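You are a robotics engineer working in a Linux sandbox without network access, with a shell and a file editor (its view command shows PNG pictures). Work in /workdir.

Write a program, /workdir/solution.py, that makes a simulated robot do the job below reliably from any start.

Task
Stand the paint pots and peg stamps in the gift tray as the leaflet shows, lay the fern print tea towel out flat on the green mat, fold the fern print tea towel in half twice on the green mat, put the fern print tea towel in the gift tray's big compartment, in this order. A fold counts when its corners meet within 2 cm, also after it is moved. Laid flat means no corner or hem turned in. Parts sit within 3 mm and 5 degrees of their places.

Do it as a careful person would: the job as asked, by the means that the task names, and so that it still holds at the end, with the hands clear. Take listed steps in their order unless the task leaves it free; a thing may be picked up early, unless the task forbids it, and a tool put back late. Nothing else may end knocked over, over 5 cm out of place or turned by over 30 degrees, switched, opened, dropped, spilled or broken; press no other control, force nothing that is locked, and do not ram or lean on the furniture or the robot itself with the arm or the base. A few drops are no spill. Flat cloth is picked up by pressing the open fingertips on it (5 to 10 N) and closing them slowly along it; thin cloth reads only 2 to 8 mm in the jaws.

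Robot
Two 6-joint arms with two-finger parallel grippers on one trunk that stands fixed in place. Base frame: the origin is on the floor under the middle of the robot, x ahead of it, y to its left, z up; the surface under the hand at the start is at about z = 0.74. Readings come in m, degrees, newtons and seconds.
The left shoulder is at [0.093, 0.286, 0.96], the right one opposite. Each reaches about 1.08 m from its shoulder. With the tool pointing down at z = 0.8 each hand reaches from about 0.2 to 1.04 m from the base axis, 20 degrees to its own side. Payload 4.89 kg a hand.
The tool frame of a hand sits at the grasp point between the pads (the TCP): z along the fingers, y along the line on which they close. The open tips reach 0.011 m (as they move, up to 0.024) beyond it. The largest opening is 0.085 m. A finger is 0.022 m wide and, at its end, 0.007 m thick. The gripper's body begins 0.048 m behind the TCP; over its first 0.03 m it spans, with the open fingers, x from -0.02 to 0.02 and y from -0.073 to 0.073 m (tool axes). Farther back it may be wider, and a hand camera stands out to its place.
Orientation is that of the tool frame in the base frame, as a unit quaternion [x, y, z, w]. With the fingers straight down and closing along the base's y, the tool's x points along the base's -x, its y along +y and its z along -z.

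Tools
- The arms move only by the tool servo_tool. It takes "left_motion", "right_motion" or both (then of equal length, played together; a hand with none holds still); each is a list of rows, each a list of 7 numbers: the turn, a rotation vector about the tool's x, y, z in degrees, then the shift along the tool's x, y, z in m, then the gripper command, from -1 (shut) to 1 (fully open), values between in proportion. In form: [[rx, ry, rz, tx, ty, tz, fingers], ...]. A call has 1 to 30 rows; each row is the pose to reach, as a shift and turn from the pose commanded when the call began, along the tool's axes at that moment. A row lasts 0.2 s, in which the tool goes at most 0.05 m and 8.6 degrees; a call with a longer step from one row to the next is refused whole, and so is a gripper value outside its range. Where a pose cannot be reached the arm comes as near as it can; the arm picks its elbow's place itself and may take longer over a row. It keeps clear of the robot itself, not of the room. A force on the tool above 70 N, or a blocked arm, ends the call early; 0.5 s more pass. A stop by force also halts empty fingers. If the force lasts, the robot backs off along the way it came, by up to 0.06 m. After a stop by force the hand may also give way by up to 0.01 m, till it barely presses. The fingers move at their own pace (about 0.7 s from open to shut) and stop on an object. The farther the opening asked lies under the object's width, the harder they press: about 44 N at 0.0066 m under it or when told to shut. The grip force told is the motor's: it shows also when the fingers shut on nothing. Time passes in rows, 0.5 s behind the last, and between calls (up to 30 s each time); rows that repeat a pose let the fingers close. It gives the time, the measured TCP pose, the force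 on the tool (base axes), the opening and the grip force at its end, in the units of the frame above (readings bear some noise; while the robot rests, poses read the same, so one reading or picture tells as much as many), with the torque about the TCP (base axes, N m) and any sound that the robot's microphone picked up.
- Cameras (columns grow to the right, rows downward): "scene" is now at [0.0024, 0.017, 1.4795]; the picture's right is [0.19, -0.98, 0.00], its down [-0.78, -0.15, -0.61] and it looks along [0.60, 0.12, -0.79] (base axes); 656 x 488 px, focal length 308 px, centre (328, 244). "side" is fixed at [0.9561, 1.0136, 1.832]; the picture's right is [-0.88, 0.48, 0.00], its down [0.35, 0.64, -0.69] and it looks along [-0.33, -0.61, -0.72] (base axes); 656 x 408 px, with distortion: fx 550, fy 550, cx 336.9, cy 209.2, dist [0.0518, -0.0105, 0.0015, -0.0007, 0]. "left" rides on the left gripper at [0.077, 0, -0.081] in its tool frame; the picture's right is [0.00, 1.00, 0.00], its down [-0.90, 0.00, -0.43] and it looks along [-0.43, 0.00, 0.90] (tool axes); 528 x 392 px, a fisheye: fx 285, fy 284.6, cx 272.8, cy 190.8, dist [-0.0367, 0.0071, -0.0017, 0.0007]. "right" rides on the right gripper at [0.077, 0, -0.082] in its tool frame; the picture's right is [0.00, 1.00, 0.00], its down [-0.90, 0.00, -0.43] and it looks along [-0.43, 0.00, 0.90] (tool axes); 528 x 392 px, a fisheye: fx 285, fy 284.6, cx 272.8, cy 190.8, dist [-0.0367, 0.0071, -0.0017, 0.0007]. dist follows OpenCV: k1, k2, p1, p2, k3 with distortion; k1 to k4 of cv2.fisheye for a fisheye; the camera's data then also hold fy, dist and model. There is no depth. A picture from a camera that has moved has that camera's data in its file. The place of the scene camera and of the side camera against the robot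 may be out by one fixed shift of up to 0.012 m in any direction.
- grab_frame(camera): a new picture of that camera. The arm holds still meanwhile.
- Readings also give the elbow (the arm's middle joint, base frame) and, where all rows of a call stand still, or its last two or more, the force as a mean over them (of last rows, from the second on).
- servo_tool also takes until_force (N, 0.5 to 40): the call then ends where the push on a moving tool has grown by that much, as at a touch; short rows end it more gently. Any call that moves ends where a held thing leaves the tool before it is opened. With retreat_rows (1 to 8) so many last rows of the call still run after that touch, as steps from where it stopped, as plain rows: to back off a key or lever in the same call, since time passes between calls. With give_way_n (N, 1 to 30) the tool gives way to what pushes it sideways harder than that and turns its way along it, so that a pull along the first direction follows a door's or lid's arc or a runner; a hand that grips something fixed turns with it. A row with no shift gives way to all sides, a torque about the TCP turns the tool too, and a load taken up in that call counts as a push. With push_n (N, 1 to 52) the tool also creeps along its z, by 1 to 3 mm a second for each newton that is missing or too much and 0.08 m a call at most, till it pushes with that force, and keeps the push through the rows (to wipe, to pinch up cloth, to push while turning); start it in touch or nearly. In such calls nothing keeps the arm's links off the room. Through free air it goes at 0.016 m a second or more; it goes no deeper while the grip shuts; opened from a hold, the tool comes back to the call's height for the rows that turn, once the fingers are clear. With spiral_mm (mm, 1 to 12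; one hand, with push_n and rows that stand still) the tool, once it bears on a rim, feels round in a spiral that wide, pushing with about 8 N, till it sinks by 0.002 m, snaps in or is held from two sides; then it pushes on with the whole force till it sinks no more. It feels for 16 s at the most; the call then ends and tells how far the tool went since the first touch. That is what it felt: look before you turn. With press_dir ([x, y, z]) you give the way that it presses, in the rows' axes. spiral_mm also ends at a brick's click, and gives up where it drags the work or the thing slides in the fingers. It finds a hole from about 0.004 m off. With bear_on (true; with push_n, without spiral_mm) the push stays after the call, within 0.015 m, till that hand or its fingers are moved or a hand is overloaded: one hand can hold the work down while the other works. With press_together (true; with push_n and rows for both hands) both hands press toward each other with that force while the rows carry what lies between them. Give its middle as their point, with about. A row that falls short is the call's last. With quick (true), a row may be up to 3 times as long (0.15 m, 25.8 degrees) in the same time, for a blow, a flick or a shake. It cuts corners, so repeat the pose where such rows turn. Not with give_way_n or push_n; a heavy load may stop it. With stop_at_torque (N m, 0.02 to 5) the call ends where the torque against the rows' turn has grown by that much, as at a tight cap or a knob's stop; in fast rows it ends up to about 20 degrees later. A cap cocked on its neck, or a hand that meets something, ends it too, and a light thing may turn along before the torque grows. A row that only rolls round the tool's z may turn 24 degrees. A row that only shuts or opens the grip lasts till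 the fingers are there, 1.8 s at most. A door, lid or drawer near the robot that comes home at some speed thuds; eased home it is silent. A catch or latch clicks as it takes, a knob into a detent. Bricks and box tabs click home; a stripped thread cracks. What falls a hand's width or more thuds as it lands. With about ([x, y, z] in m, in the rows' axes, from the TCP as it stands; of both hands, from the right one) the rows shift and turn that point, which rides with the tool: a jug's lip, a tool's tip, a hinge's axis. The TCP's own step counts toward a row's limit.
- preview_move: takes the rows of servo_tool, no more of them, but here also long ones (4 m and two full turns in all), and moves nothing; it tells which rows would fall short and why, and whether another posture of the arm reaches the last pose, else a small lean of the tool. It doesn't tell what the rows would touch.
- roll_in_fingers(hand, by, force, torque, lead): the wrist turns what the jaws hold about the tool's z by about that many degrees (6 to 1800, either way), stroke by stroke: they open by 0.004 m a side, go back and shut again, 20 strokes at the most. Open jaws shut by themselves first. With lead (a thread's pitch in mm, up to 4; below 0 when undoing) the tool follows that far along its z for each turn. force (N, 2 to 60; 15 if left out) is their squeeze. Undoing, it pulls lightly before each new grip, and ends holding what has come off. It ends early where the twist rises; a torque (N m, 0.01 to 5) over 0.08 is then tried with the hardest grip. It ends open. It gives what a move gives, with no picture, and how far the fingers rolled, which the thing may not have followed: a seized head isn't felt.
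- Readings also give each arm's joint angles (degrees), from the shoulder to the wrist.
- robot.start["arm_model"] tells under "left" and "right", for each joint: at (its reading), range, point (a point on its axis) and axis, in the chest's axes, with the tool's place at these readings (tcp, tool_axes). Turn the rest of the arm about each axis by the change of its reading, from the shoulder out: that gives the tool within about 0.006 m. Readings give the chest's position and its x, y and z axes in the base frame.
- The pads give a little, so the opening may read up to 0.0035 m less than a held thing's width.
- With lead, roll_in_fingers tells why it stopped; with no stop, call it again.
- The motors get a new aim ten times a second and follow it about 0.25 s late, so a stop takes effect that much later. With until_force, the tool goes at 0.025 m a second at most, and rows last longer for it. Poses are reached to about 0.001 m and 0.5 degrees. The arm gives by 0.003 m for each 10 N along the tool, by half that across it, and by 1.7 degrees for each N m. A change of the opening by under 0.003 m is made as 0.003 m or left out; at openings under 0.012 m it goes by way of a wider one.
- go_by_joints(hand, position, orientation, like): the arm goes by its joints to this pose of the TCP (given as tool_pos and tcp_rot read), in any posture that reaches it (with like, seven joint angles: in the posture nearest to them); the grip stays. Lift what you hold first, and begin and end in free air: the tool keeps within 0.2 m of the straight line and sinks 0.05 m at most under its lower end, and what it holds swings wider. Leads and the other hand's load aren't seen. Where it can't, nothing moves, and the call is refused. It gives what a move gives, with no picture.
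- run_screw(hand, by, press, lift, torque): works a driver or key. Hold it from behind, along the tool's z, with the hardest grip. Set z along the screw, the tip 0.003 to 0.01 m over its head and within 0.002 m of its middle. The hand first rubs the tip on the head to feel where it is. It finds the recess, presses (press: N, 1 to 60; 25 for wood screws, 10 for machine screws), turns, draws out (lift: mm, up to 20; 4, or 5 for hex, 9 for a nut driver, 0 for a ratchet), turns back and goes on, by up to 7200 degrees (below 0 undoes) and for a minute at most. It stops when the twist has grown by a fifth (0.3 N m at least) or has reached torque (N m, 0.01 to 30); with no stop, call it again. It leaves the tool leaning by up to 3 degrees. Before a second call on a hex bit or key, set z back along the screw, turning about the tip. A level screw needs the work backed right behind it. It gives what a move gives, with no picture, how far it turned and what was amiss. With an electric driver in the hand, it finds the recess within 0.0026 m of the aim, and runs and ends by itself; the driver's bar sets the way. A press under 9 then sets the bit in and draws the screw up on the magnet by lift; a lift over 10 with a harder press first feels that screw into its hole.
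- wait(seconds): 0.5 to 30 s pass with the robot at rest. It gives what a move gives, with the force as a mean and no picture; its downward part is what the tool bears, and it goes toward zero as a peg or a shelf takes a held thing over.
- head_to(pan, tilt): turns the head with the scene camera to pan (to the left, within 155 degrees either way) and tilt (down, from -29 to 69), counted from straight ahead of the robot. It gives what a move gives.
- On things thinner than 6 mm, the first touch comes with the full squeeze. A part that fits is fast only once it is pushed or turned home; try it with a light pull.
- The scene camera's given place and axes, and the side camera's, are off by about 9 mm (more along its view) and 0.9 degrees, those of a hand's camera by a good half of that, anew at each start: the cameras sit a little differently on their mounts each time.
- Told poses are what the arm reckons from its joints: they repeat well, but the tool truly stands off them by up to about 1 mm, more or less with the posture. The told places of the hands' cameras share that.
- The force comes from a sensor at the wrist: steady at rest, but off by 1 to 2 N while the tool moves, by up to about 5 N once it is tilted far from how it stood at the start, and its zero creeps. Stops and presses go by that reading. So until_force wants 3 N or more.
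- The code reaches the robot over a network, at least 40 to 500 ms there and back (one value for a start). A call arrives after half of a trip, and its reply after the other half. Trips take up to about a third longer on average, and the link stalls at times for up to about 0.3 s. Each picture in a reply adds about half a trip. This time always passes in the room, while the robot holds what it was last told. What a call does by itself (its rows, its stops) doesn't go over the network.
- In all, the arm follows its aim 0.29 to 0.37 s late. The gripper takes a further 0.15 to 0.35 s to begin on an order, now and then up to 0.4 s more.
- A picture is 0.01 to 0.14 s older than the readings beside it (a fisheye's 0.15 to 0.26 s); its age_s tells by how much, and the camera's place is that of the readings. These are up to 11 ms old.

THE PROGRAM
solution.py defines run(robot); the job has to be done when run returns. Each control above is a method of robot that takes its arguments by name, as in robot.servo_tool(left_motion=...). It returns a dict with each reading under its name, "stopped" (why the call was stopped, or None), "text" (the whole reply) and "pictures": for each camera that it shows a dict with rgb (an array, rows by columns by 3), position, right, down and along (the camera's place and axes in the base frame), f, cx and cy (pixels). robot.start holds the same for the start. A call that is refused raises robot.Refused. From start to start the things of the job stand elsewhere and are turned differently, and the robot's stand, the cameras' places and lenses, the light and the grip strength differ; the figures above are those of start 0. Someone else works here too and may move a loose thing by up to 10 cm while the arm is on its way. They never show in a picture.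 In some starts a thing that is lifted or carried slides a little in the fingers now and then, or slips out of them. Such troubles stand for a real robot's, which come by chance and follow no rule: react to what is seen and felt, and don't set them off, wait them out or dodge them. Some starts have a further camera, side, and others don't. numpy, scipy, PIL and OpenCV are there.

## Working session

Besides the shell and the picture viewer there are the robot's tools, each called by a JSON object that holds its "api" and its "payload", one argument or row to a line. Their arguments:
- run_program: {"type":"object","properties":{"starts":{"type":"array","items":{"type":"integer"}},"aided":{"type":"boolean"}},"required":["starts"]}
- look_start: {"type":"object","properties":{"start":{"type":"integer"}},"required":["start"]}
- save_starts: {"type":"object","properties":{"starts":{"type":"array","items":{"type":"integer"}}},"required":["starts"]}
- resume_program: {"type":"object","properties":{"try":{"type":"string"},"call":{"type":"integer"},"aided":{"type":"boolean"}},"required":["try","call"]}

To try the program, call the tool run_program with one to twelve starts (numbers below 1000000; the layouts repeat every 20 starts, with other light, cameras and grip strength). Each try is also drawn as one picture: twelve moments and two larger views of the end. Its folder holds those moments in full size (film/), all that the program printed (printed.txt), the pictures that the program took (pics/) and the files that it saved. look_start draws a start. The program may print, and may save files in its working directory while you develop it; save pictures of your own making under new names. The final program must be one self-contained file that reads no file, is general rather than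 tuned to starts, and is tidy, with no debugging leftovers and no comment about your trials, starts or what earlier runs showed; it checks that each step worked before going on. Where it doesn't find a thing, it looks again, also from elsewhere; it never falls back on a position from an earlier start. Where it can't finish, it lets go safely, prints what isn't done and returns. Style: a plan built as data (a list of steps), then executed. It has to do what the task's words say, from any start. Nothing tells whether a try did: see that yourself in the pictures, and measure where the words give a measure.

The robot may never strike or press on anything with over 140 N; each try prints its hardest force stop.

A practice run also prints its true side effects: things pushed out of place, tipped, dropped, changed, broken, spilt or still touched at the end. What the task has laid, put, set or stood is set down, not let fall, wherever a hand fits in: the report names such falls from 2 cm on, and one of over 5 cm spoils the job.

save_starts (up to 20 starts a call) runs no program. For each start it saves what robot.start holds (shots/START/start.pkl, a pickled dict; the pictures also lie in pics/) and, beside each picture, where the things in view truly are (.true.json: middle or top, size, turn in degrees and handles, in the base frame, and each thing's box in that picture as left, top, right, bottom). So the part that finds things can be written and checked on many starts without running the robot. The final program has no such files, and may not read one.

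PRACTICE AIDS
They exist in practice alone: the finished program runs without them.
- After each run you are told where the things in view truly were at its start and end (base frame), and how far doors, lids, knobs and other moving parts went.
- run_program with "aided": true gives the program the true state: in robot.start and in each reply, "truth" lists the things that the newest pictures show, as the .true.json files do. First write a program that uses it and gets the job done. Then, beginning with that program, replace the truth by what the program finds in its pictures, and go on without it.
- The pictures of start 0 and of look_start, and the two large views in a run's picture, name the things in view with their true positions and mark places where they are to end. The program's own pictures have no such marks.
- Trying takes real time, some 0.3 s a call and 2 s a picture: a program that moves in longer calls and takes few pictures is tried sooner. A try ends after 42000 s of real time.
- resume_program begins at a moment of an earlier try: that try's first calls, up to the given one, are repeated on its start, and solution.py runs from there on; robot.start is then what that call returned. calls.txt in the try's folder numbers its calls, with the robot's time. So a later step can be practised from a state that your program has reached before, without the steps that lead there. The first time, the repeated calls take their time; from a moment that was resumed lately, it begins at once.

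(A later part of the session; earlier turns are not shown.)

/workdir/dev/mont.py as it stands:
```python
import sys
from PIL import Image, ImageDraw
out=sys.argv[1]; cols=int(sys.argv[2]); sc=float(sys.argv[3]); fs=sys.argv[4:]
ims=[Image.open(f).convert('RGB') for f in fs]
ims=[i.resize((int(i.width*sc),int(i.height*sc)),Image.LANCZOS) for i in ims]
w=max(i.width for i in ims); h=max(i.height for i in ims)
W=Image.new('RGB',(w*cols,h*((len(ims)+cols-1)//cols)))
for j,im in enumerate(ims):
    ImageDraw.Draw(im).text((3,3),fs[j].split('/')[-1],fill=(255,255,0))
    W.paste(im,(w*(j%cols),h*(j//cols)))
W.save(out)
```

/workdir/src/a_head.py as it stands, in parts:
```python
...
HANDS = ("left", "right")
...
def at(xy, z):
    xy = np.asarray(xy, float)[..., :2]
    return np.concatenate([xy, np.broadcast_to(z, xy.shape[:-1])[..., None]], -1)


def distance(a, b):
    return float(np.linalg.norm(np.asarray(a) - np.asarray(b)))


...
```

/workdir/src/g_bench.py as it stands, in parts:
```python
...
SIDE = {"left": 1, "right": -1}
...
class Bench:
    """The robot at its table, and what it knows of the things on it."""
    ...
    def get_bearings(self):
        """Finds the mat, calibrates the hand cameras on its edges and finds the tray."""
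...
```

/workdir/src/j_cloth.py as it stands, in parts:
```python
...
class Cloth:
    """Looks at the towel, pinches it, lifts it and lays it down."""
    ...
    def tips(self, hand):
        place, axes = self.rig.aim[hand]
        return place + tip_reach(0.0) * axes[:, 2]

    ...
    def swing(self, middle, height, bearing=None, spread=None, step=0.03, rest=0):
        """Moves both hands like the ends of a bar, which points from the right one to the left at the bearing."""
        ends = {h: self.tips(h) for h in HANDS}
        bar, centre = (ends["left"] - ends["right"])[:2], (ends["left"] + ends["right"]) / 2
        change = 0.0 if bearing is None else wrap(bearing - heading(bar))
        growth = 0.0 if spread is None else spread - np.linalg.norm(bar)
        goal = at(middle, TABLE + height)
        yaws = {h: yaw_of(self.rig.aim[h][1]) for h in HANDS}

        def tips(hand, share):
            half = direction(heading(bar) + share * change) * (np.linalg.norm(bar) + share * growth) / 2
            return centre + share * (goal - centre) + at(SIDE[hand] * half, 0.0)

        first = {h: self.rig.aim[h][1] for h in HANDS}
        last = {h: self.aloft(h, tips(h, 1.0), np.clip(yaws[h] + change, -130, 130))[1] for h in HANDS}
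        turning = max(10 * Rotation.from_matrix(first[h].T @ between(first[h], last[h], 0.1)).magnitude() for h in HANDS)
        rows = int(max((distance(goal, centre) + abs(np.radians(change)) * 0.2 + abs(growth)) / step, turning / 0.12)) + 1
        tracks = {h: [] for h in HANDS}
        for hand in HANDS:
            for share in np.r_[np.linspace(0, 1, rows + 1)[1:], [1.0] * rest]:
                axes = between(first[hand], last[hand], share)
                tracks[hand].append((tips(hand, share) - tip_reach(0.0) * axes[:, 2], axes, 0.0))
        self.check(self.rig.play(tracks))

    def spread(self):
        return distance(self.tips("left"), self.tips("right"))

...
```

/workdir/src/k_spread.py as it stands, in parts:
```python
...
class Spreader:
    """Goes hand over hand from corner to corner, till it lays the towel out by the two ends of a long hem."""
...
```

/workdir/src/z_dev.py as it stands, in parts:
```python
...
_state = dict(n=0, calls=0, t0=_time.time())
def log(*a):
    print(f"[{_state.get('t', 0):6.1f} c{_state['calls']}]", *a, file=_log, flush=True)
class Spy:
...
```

{"api": "run_program", "payload": {
  "starts": [0,4,7,8,17,18],
  "aided": true
}}

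```text
start 0: the program crashed; ended at 71 s after 36 calls; force stops 0; side effects: gift towel is still touched; picture: runs/020_start0/film.png
truly, at the start (base frame, m): gift tray middle [0.612, 0.49, 0.754], turned -98.0 degrees; teal fabric paint pot middle [0.612, -0.24, 0.771], turned -87.0 degrees; yellow fabric paint pot middle [0.47, -0.307, 0.771], turned 51.0 degrees; pink fabric paint pot middle [0.711, -0.329, 0.771], turned -5.0 degrees; blue fabric paint pot middle [0.679, -0.273, 0.771], turned -115.0 degrees; green peg stamp middle [0.555, -0.323, 0.771], turned 93.0 degrees; red peg stamp middle [0.611, -0.309, 0.771], turned 152.0 degrees; black peg stamp middle [0.55, -0.244, 0.771], turned 173.0 degrees; fern print tea towel middle [0.574, -0.001, 0.761], its own corners [[0.685, 0.059, 0.75], [0.612, -0.033, 0.741], [0.479, -0.048, 0.741], [0.48, 0.116, 0.744]], 24% lying open; green mat top [0.575, 0.07, 0.74], turned -90.0 degrees; gift tray's big compartment top [0.552, 0.498, 0.745], turned -98.0 degrees; small parts board middle [0.584, -0.282, 0.744], turned -87.0 degrees; gift set leaflet middle [0.902, 0.068, 0.873], turned -89.0 degrees
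truly, at the end (base frame, m): gift tray middle [0.612, 0.49, 0.754], turned -98.0 degrees; teal fabric paint pot middle [0.612, -0.24, 0.771], turned -87.0 degrees; yellow fabric paint pot middle [0.47, -0.307, 0.771], turned 51.0 degrees; pink fabric paint pot middle [0.711, -0.329, 0.771], turned -5.0 degrees; blue fabric paint pot middle [0.679, -0.273, 0.771], turned -115.0 degrees; green peg stamp middle [0.555, -0.323, 0.771], turned 93.0 degrees; red peg stamp middle [0.611, -0.309, 0.771], turned 152.0 degrees; black peg stamp middle [0.55, -0.244, 0.771], turned 173.0 degrees; fern print tea towel middle [0.574, 0.191, 0.764], its own corners [[0.516, 0.118, 0.753], [0.557, 0.073, 0.746], [0.626, 0.038, 0.76], [0.54, 0.389, 0.809]], 27% lying open; green mat top [0.575, 0.07, 0.74], turned -90.0 degrees; gift tray's big compartment top [0.552, 0.498, 0.745], turned -98.0 degrees; gift set leaflet middle [0.902, 0.068, 0.873], turned -89.0 degrees; small parts board middle [0.584, -0.282, 0.744], turned -87.0 degrees
Traceback (most recent call last):
  File "solution.py", line 1696, in run
    try: Spreader(cloth).spread(); print('flat')
         ~~~~~~~~~~~~~~~~~~~~~~^^
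  File "solution.py", line 1570, in spread
    outline = self.advance()
  File "solution.py", line 1543, in advance
    return self.take(grips, by_hem)
           ~~~~~~~~~^^^^^^^^^^^^^^^
  File "solution.py", line 1557, in take
    cloth.hoist(0.5)
    ~~~~~~~~~~~^^^^^
  File "solution.py", line 1454, in hoist
    self.swing((here + near) / 2, 0.17, spread=min(self.spread() - 0.015, longest - 0.015))
    ~~~~~~~~~~^^^^^^^^^^^^^^^^^^^^^^^^^^^^^^^^^^^^^^^^^^^^^^^^^^^^^^^^^^^^^^^^^^^^^^^^^^^^^
  File "solution.py", line 1435, in swing
    self.check(self.rig.play(tracks))
               ~~~~~~~~~~~~~^^^^^^^^
  File "solution.py", line 246, in play
    self.reading = self.robot.servo_tool(**motions, **options)
                   ~~~~~~~~~~~~~~~~~~~~~^^^^^^^^^^^^^^^^^^^^^^
  File "solution.py", line 1595, in call
    rep = f(**k); _state['calls'] += 1; self.note(rep); self.last = rep
Refused: row 1 steps farther than a row can; nothing moved

start 4: the program crashed; ended at 63 s after 36 calls; force stops 0; side effects: gift towel is still touched; picture: runs/020_start4/film.png
truly, at the start (base frame, m): gift tray middle [0.587, 0.496, 0.754], turned -75.0 degrees; teal fabric paint pot middle [0.572, -0.236, 0.771], turned -7.0 degrees; yellow fabric paint pot middle [0.462, -0.217, 0.771], turned -4.0 degrees; pink fabric paint pot middle [0.615, -0.414, 0.758], turned -3.0 degrees; blue fabric paint pot middle [0.68, -0.33, 0.771], turned -90.0 degrees; green peg stamp middle [0.564, -0.349, 0.771], turned -86.0 degrees; red peg stamp middle [0.68, -0.25, 0.771], turned 130.0 degrees; black peg stamp middle [0.611, -0.308, 0.771], turned -166.0 degrees; fern print tea towel middle [0.616, 0.024, 0.76], its own corners [[0.723, 0.07, 0.748], [0.658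, -0.019, 0.741], [0.546, -0.062, 0.741], [0.553, 0.159, 0.741]], 24% lying open; green mat top [0.575, 0.07, 0.74], turned -90.0 degrees; gift tray's big compartment top [0.529, 0.48, 0.745], turned -75.0 degrees; small parts board middle [0.585, -0.29, 0.744], turned -90.0 degrees
truly, at the end (base frame, m): gift tray middle [0.587, 0.496, 0.754], turned -75.0 degrees; teal fabric paint pot middle [0.572, -0.236, 0.771], turned -7.0 degrees; yellow fabric paint pot middle [0.462, -0.217, 0.771], turned -4.0 degrees; pink fabric paint pot middle [0.615, -0.414, 0.758], turned -3.0 degrees; blue fabric paint pot middle [0.68, -0.33, 0.771], turned -90.0 degrees; green peg stamp middle [0.564, -0.349, 0.771], turned -86.0 degrees; red peg stamp middle [0.68, -0.25, 0.771], turned 130.0 degrees; black peg stamp middle [0.611, -0.308, 0.771], turned -166.0 degrees; fern print tea towel middle [0.586, 0.217, 0.765], its own corners [[0.525, 0.145, 0.744], [0.653, 0.091, 0.741], [0.51, 0.192, 0.741], [0.554, 0.398, 0.802]], 32% lying open; green mat top [0.575, 0.07, 0.74], turned -90.0 degrees; gift tray's big compartment top [0.529, 0.48, 0.745], turned -75.0 degrees; gift set leaflet middle [0.93, 0.107, 0.873], turned -89.0 degrees; small parts board middle [0.585, -0.29, 0.744], turned -90.0 degrees
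Traceback (most recent call last):
  File "solution.py", line 1696, in run
    try: Spreader(cloth).spread(); print('flat')
         ~~~~~~~~~~~~~~~~~~~~~~^^
  File "solution.py", line 1570, in spread
    outline = self.advance()
  File "solution.py", line 1543, in advance
    return self.take(grips, by_hem)
           ~~~~~~~~~^^^^^^^^^^^^^^^
  File "solution.py", line 1557, in take
    cloth.hoist(0.5)
    ~~~~~~~~~~~^^^^^
  File "solution.py", line 1454, in hoist
    self.swing((here + near) / 2, 0.17, spread=min(self.spread() - 0.015, longest - 0.015))
    ~~~~~~~~~~^^^^^^^^^^^^^^^^^^^^^^^^^^^^^^^^^^^^^^^^^^^^^^^^^^^^^^^^^^^^^^^^^^^^^^^^^^^^^
  File "solution.py", line 1435, in swing
    self.check(self.rig.play(tracks))
               ~~~~~~~~~~~~~^^^^^^^^
  File "solution.py", line 246, in play
    self.reading = self.robot.servo_tool(**motions, **options)
                   ~~~~~~~~~~~~~~~~~~~~~^^^^^^^^^^^^^^^^^^^^^^
  File "solution.py", line 1595, in call
    rep = f(**k); _state['calls'] += 1; self.note(rep); self.last = rep
Refused: row 1 steps farther than a row can; nothing moved

start 7: the program crashed; ended at 71 s after 36 calls; force stops 0; side effects: gift towel is still touched; picture: runs/020_start7/film.png
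truly, at the start (base frame, m): gift tray middle [0.734, 0.566, 0.754], turned 127.0 degrees; teal fabric paint pot middle [0.715, -0.302, 0.771], turned -99.0 degrees; yellow fabric paint pot middle [0.58, -0.334, 0.771], turned -135.0 degrees; pink fabric paint pot middle [0.577, -0.232, 0.771], turned -84.0 degrees; blue fabric paint pot middle [0.761, -0.367, 0.771], turned 17.0 degrees; green peg stamp middle [0.657, -0.354, 0.771], turned -16.0 degrees; red peg stamp middle [0.761, -0.235, 0.771], turned -138.0 degrees; black peg stamp middle [0.656, -0.263, 0.771], turned 1.0 degrees; fern print tea towel middle [0.668, 0.006, 0.758], its own corners [[0.771, 0.07, 0.753], [0.707, -0.028, 0.741], [0.635, -0.099, 0.741], [0.66, 0.118, 0.765]], 26% lying open; green mat top [0.675, 0.07, 0.74], turned -90.0 degrees; gift tray's big compartment top [0.782, 0.601, 0.745], turned 127.0 degrees; small parts board middle [0.685, -0.29, 0.744], turned -90.0 degrees
truly, at the end (base frame, m): gift tray middle [0.734, 0.566, 0.754], turned 127.0 degrees; teal fabric paint pot middle [0.715, -0.302, 0.771], turned -99.0 degrees; yellow fabric paint pot middle [0.58, -0.334, 0.771], turned -135.0 degrees; pink fabric paint pot middle [0.577, -0.232, 0.771], turned -84.0 degrees; blue fabric paint pot middle [0.761, -0.367, 0.771], turned 17.0 degrees; green peg stamp middle [0.657, -0.354, 0.771], turned -16.0 degrees; red peg stamp middle [0.761, -0.235, 0.771], turned -138.0 degrees; black peg stamp middle [0.656, -0.263, 0.771], turned 1.0 degrees; fern print tea towel middle [0.64, 0.176, 0.761], its own corners [[0.764, 0.219, 0.741], [0.587, -0.004, 0.741], [0.737, 0.096, 0.742], [0.689, 0.383, 0.826]], 45% lying open; green mat top [0.675, 0.07, 0.74], turned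 -90.0 degrees; gift tray's big compartment top [0.782, 0.601, 0.745], turned 127.0 degrees; small parts board middle [0.685, -0.29, 0.744], turned -90.0 degrees; gift set leaflet middle [1.024, 0.077, 0.873], turned -95.0 degrees
Traceback (most recent call last):
  File "solution.py", line 1696, in run
    try: Spreader(cloth).spread(); print('flat')
         ~~~~~~~~~~~~~~~~~~~~~~^^
  File "solution.py", line 1570, in spread
    outline = self.advance()
  File "solution.py", line 1543, in advance
    return self.take(grips, by_hem)
           ~~~~~~~~~^^^^^^^^^^^^^^^
  File "solution.py", line 1557, in take
    cloth.hoist(0.5)
    ~~~~~~~~~~~^^^^^
  File "solution.py", line 1454, in hoist
    self.swing((here + near) / 2, 0.17, spread=min(self.spread() - 0.015, longest - 0.015))
    ~~~~~~~~~~^^^^^^^^^^^^^^^^^^^^^^^^^^^^^^^^^^^^^^^^^^^^^^^^^^^^^^^^^^^^^^^^^^^^^^^^^^^^^
  File "solution.py", line 1435, in swing
    self.check(self.rig.play(tracks))
               ~~~~~~~~~~~~~^^^^^^^^
  File "solution.py", line 246, in play
    self.reading = self.robot.servo_tool(**motions, **options)
                   ~~~~~~~~~~~~~~~~~~~~~^^^^^^^^^^^^^^^^^^^^^^
  File "solution.py", line 1595, in call
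    rep = f(**k); _state['calls'] += 1; self.note(rep); self.last = rep
Refused: row 1 steps farther than a row can; nothing moved

start 8: the program crashed; ended at 75 s after 39 calls; force stops 0; side effects: gift towel is still touched; picture: runs/020_start8/film.png
truly, at the start (base frame, m): gift tray middle [0.841, 0.408, 0.754], turned 87.0 degrees; teal fabric paint pot middle [0.815, -0.35, 0.771], turned -90.0 degrees; yellow fabric paint pot middle [0.676, -0.521, 0.758], turned 177.0 degrees; pink fabric paint pot middle [0.611, -0.338, 0.758], turned -92.0 degrees; blue fabric paint pot middle [0.848, -0.469, 0.771], turned 28.0 degrees; green peg stamp middle [0.789, -0.444, 0.771], turned 111.0 degrees; red peg stamp middle [0.88, -0.35, 0.771], turned 130.0 degrees; black peg stamp middle [0.748, -0.339, 0.771], turned 160.0 degrees; fern print tea towel middle [0.756, -0.104, 0.759], its own corners [[0.861, -0.022, 0.758], [0.814, -0.134, 0.741], [0.706, -0.188, 0.741], [0.668, 0.026, 0.741]], 31% lying open; green mat top [0.775, -0.03, 0.74], turned -90.0 degrees; gift tray's big compartment top [0.901, 0.405, 0.745], turned 87.0 degrees; small parts board middle [0.785, -0.39, 0.744], turned -90.0 degrees
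truly, at the end (base frame, m): gift tray middle [0.841, 0.408, 0.754], turned 87.0 degrees; teal fabric paint pot middle [0.815, -0.35, 0.771], turned -90.0 degrees; yellow fabric paint pot middle [0.676, -0.521, 0.758], turned 177.0 degrees; pink fabric paint pot middle [0.611, -0.338, 0.758], turned -92.0 degrees; blue fabric paint pot middle [0.848, -0.469, 0.771], turned 28.0 degrees; green peg stamp middle [0.789, -0.444, 0.771], turned 111.0 degrees; red peg stamp middle [0.88, -0.35, 0.771], turned 130.0 degrees; black peg stamp middle [0.748, -0.339, 0.771], turned 160.0 degrees; fern print tea towel middle [0.704, 0.058, 0.762], its own corners [[0.781, 0.145, 0.741], [0.73, -0.152, 0.741], [0.731, -0.016, 0.741], [0.724, 0.283, 0.815]], 40% lying open; green mat top [0.775, -0.03, 0.74], turned -90.0 degrees; gift tray's big compartment top [0.901, 0.405, 0.745], turned 87.0 degrees; small parts board middle [0.785, -0.39, 0.744], turned -90.0 degrees; gift set leaflet middle [1.13, -0.016, 0.873], turned -91.0 degrees
Traceback (most recent call last):
  File "solution.py", line 1696, in run
    try: Spreader(cloth).spread(); print('flat')
         ~~~~~~~~~~~~~~~~~~~~~~^^
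  File "solution.py", line 1570, in spread
    outline = self.advance()
  File "solution.py", line 1543, in advance
    return self.take(grips, by_hem)
           ~~~~~~~~~^^^^^^^^^^^^^^^
  File "solution.py", line 1557, in take
    cloth.hoist(0.5)
    ~~~~~~~~~~~^^^^^
  File "solution.py", line 1454, in hoist
    self.swing((here + near) / 2, 0.17, spread=min(self.spread() - 0.015, longest - 0.015))
    ~~~~~~~~~~^^^^^^^^^^^^^^^^^^^^^^^^^^^^^^^^^^^^^^^^^^^^^^^^^^^^^^^^^^^^^^^^^^^^^^^^^^^^^
  File "solution.py", line 1435, in swing
    self.check(self.rig.play(tracks))
               ~~~~~~~~~~~~~^^^^^^^^
  File "solution.py", line 246, in play
    self.reading = self.robot.servo_tool(**motions, **options)
                   ~~~~~~~~~~~~~~~~~~~~~^^^^^^^^^^^^^^^^^^^^^^
  File "solution.py", line 1595, in call
    rep = f(**k); _state['calls'] += 1; self.note(rep); self.last = rep
Refused: row 1 steps farther than a row can; nothing moved

start 17: the program crashed; ended at 121 s after 61 calls; force stops 0; side effects: gift towel is still touched; picture: runs/020_start17/film.png
truly, at the start (base frame, m): gift tray middle [0.775, 0.519, 0.754], turned 101.0 degrees; teal fabric paint pot middle [0.765, -0.25, 0.771], turned -90.0 degrees; yellow fabric paint pot middle [0.563, -0.394, 0.758], turned -59.0 degrees; pink fabric paint pot middle [0.617, -0.161, 0.758], turned -4.0 degrees; blue fabric paint pot middle [0.799, -0.335, 0.771], turned -15.0 degrees; green peg stamp middle [0.736, -0.312, 0.771], turned -105.0 degrees; red peg stamp middle [0.7, -0.365, 0.771], turned 138.0 degrees; black peg stamp middle [0.703, -0.25, 0.771], turned 170.0 degrees; fern print tea towel middle [0.703, 0.005, 0.756], its own corners [[0.804, 0.092, 0.741],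 [0.76, -0.022, 0.741], [0.616, -0.08, 0.741], [0.645, 0.094, 0.753]], 31% lying open; green mat top [0.725, 0.07, 0.74], turned -90.0 degrees; gift tray's big compartment top [0.834, 0.531, 0.745], turned 101.0 degrees; small parts board middle [0.735, -0.29, 0.744], turned -90.0 degrees
truly, at the end (base frame, m): gift tray middle [0.775, 0.519, 0.754], turned 101.0 degrees; teal fabric paint pot middle [0.765, -0.25, 0.771], turned -90.0 degrees; yellow fabric paint pot middle [0.563, -0.394, 0.758], turned -59.0 degrees; pink fabric paint pot middle [0.617, -0.161, 0.758], turned -4.0 degrees; blue fabric paint pot middle [0.799, -0.335, 0.771], turned -15.0 degrees; green peg stamp middle [0.736, -0.312, 0.771], turned -105.0 degrees; red peg stamp middle [0.7, -0.365, 0.771], turned 138.0 degrees; black peg stamp middle [0.703, -0.25, 0.771], turned 170.0 degrees; fern print tea towel middle [0.718, -0.081, 0.762], its own corners [[0.761, 0.116, 0.741], [0.689, -0.15, 0.801], [0.752, -0.159, 0.743], [0.72, 0.045, 0.742]], 26% lying open; green mat top [0.725, 0.07, 0.74], turned -90.0 degrees; gift tray's big compartment top [0.834, 0.531, 0.745], turned 101.0 degrees; small parts board middle [0.735, -0.29, 0.744], turned -90.0 degrees; gift set leaflet middle [1.046, 0.075, 0.873], turned -89.0 degrees
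no corner of the towel is within reach; looking again
Traceback (most recent call last):
  File "solution.py", line 1696, in run
    try: Spreader(cloth).spread(); print('flat')
         ~~~~~~~~~~~~~~~~~~~~~~^^
  File "solution.py", line 1570, in spread
    outline = self.advance()
  File "solution.py", line 1543, in advance
    return self.take(grips, by_hem)
           ~~~~~~~~~^^^^^^^^^^^^^^^
  File "solution.py", line 1557, in take
    cloth.hoist(0.5)
    ~~~~~~~~~~~^^^^^
  File "solution.py", line 1454, in hoist
    self.swing((here + near) / 2, 0.17, spread=min(self.spread() - 0.015, longest - 0.015))
    ~~~~~~~~~~^^^^^^^^^^^^^^^^^^^^^^^^^^^^^^^^^^^^^^^^^^^^^^^^^^^^^^^^^^^^^^^^^^^^^^^^^^^^^
  File "solution.py", line 1435, in swing
    self.check(self.rig.play(tracks))
               ~~~~~~~~~~~~~^^^^^^^^
  File "solution.py", line 246, in play
    self.reading = self.robot.servo_tool(**motions, **options)
                   ~~~~~~~~~~~~~~~~~~~~~^^^^^^^^^^^^^^^^^^^^^^
  File "solution.py", line 1595, in call
    rep = f(**k); _state['calls'] += 1; self.note(rep); self.last = rep
Refused: row 1 steps farther than a row can; nothing moved

start 18: the program crashed; ended at 71 s after 36 calls; force stops 0; side effects: gift towel is still touched; picture: runs/020_start18/film.png
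truly, at the start (base frame, m): gift tray middle [0.708, 0.36, 0.754], turned -86.0 degrees; teal fabric paint pot middle [0.715, -0.4, 0.771], turned -90.0 degrees; yellow fabric paint pot middle [0.598, -0.47, 0.771], turned -37.0 degrees; pink fabric paint pot middle [0.511, -0.397, 0.758], turned -92.0 degrees; blue fabric paint pot middle [0.718, -0.452, 0.771], turned 87.0 degrees; green peg stamp middle [0.691, -0.508, 0.771], turned -92.0 degrees; red peg stamp middle [0.78, -0.4, 0.771], turned 130.0 degrees; black peg stamp middle [0.653, -0.4, 0.771], turned 170.0 degrees; fern print tea towel middle [0.67, -0.13, 0.759], its own corners [[0.783, -0.069, 0.755], [0.721, -0.169, 0.741], [0.631, -0.229, 0.741], [0.614, -0.003, 0.741]], 26% lying open; green mat top [0.675, -0.08, 0.74], turned -90.0 degrees; gift tray's big compartment top [0.649, 0.356, 0.745], turned -86.0 degrees; small parts board middle [0.685, -0.44, 0.744], turned -90.0 degrees
truly, at the end (base frame, m): gift tray middle [0.708, 0.36, 0.754], turned -86.0 degrees; teal fabric paint pot middle [0.715, -0.4, 0.771], turned -90.0 degrees; yellow fabric paint pot middle [0.598, -0.47, 0.771], turned -37.0 degrees; pink fabric paint pot middle [0.511, -0.397, 0.758], turned -92.0 degrees; blue fabric paint pot middle [0.718, -0.452, 0.771], turned 87.0 degrees; green peg stamp middle [0.691, -0.508, 0.771], turned -92.0 degrees; red peg stamp middle [0.78, -0.4, 0.771], turned 130.0 degrees; black peg stamp middle [0.653, -0.4, 0.771], turned 170.0 degrees; fern print tea towel middle [0.664, 0.012, 0.761], its own corners [[0.737, 0.079, 0.741], [0.726, -0.182, 0.741], [0.657, -0.083, 0.749], [0.68, 0.233, 0.816]], 36% lying open; green mat top [0.675, -0.08, 0.74], turned -90.0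 degrees; gift tray's big compartment top [0.649, 0.356, 0.745], turned -86.0 degrees; small parts board middle [0.685, -0.44, 0.744], turned -90.0 degrees; gift set leaflet middle [1.02, -0.034, 0.873], turned -82.0 degrees
Traceback (most recent call last):
  File "solution.py", line 1696, in run
    try: Spreader(cloth).spread(); print('flat')
         ~~~~~~~~~~~~~~~~~~~~~~^^
  File "solution.py", line 1570, in spread
    outline = self.advance()
  File "solution.py", line 1543, in advance
    return self.take(grips, by_hem)
           ~~~~~~~~~^^^^^^^^^^^^^^^
  File "solution.py", line 1557, in take
    cloth.hoist(0.5)
    ~~~~~~~~~~~^^^^^
  File "solution.py", line 1454, in hoist
    self.swing((here + near) / 2, 0.17, spread=min(self.spread() - 0.015, longest - 0.015))
    ~~~~~~~~~~^^^^^^^^^^^^^^^^^^^^^^^^^^^^^^^^^^^^^^^^^^^^^^^^^^^^^^^^^^^^^^^^^^^^^^^^^^^^^
  File "solution.py", line 1435, in swing
    self.check(self.rig.play(tracks))
               ~~~~~~~~~~~~~^^^^^^^^
  File "solution.py", line 246, in play
    self.reading = self.robot.servo_tool(**motions, **options)
                   ~~~~~~~~~~~~~~~~~~~~~^^^^^^^^^^^^^^^^^^^^^^
  File "solution.py", line 1595, in call
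    rep = f(**k); _state['calls'] += 1; self.note(rep); self.last = rep
Refused: row 1 steps farther than a row can; nothing moved
```

```bash
cd /workdir && python - <<'EOF'
p='/workdir/src/j_cloth.py'; s=open(p).read()
s=s.replace("""            return centre + share * (goal - centre) + at(SIDE[hand] * half, 0.0)""","""            return centre + share * (goal - centre) + at(SIDE[hand] * half, (1 - share) * (ends[hand][2] - centre[2]))""")
s=s.replace("""        rows = int(max((distance(goal, centre) + abs(np.radians(change)) * 0.2 + abs(growth)) / step, turning / 0.12)) + 1""","""        longest = max(distance(tips(h, 0.0), tips(h, 0.1)) for h in HANDS) * 10
        rows = int(max(longest / step, turning / 0.12)) + 1""")
s=s.replace("spread=min(self.spread() - 0.015, longest - 0.015))","spread=min(np.linalg.norm((self.tips('left') - self.tips('right'))[:2]), longest) - 0.015)")
open(p,'w').write(s)
EOF
cat >> src/z_dev2.py <<'EOF'
def guarded(f):
    def run(robot):
        import traceback
        try: f(robot)
        except Exception: log(traceback.format_exc()); print('CRASH', traceback.format_exc().strip().split('\n')[-1])
        print('t', _state.get('t'), 'real', round(_time.time() - _state['t0']))
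    return run
EOF
cat > exp/t3.py <<'EOF'
@guarded
def run(robot):
    bench = Bench(Spy(robot)); cloth = Cloth(bench)
    bench.get_bearings(); log('mat', bench.mat.centre * 1000, bench.mat.yaw, bench.mat.half * 1000)
    try: Spreader(cloth).spread(); print('flat')
    except Trouble as e: print(e)
EOF
grep -h 'pinch' runs/020_start{0,4,7,8,18,17}/log.txt; python dev/mont.py dev/m.png 4 0.75 runs/020_start{0,4,7,8,18,17}/o0[12].png
```

```text
[  42.7 c23] pinch left [512.7  85.8] yaw 68 tilt 0 w 0.0021 took 15
[  70.4 c35] pinch right [557.8  92. ] yaw -39 tilt 0 w 0.0036 took 10
[  34.0 c23] pinch left [569.5 115.4] yaw 34 tilt 0 w 0.0027 took 10
[  63.3 c35] pinch right [654.1  94.5] yaw -12 tilt 0 w 0.0025 took 13
[  39.2 c23] pinch left [640.6  79. ] yaw -4 tilt 0 w 0.0031 took 11
[  71.0 c35] pinch right [555.5   0.5] yaw 15 tilt 0 w 0.004 took 14
[  44.7 c26] pinch left [697.7 -11.2] yaw 51 tilt 0 w 0.0027 took 19
[  75.1 c38] pinch right [ 730.  -133.2] yaw -51 tilt 0 w 0.0027 took 14
[  40.0 c23] pinch left [641.1 -43.7] yaw 47 tilt 0 w 0.0024 took 16
[  70.4 c35] pinch right [ 717.5 -163. ] yaw -28 tilt 0 w 0.0027 took 14
[  39.4 c24] pinch right [599.5 -26.2] yaw 42 tilt 0 w 0.0121 took 9
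[  94.2 c48] pinch right [631.3 -85.3] yaw 18 tilt 0 w 0.0035 took 14
[ 120.8 c60] pinch left [694.   75.6] yaw 0 tilt 0 w 0.007 took 9
```

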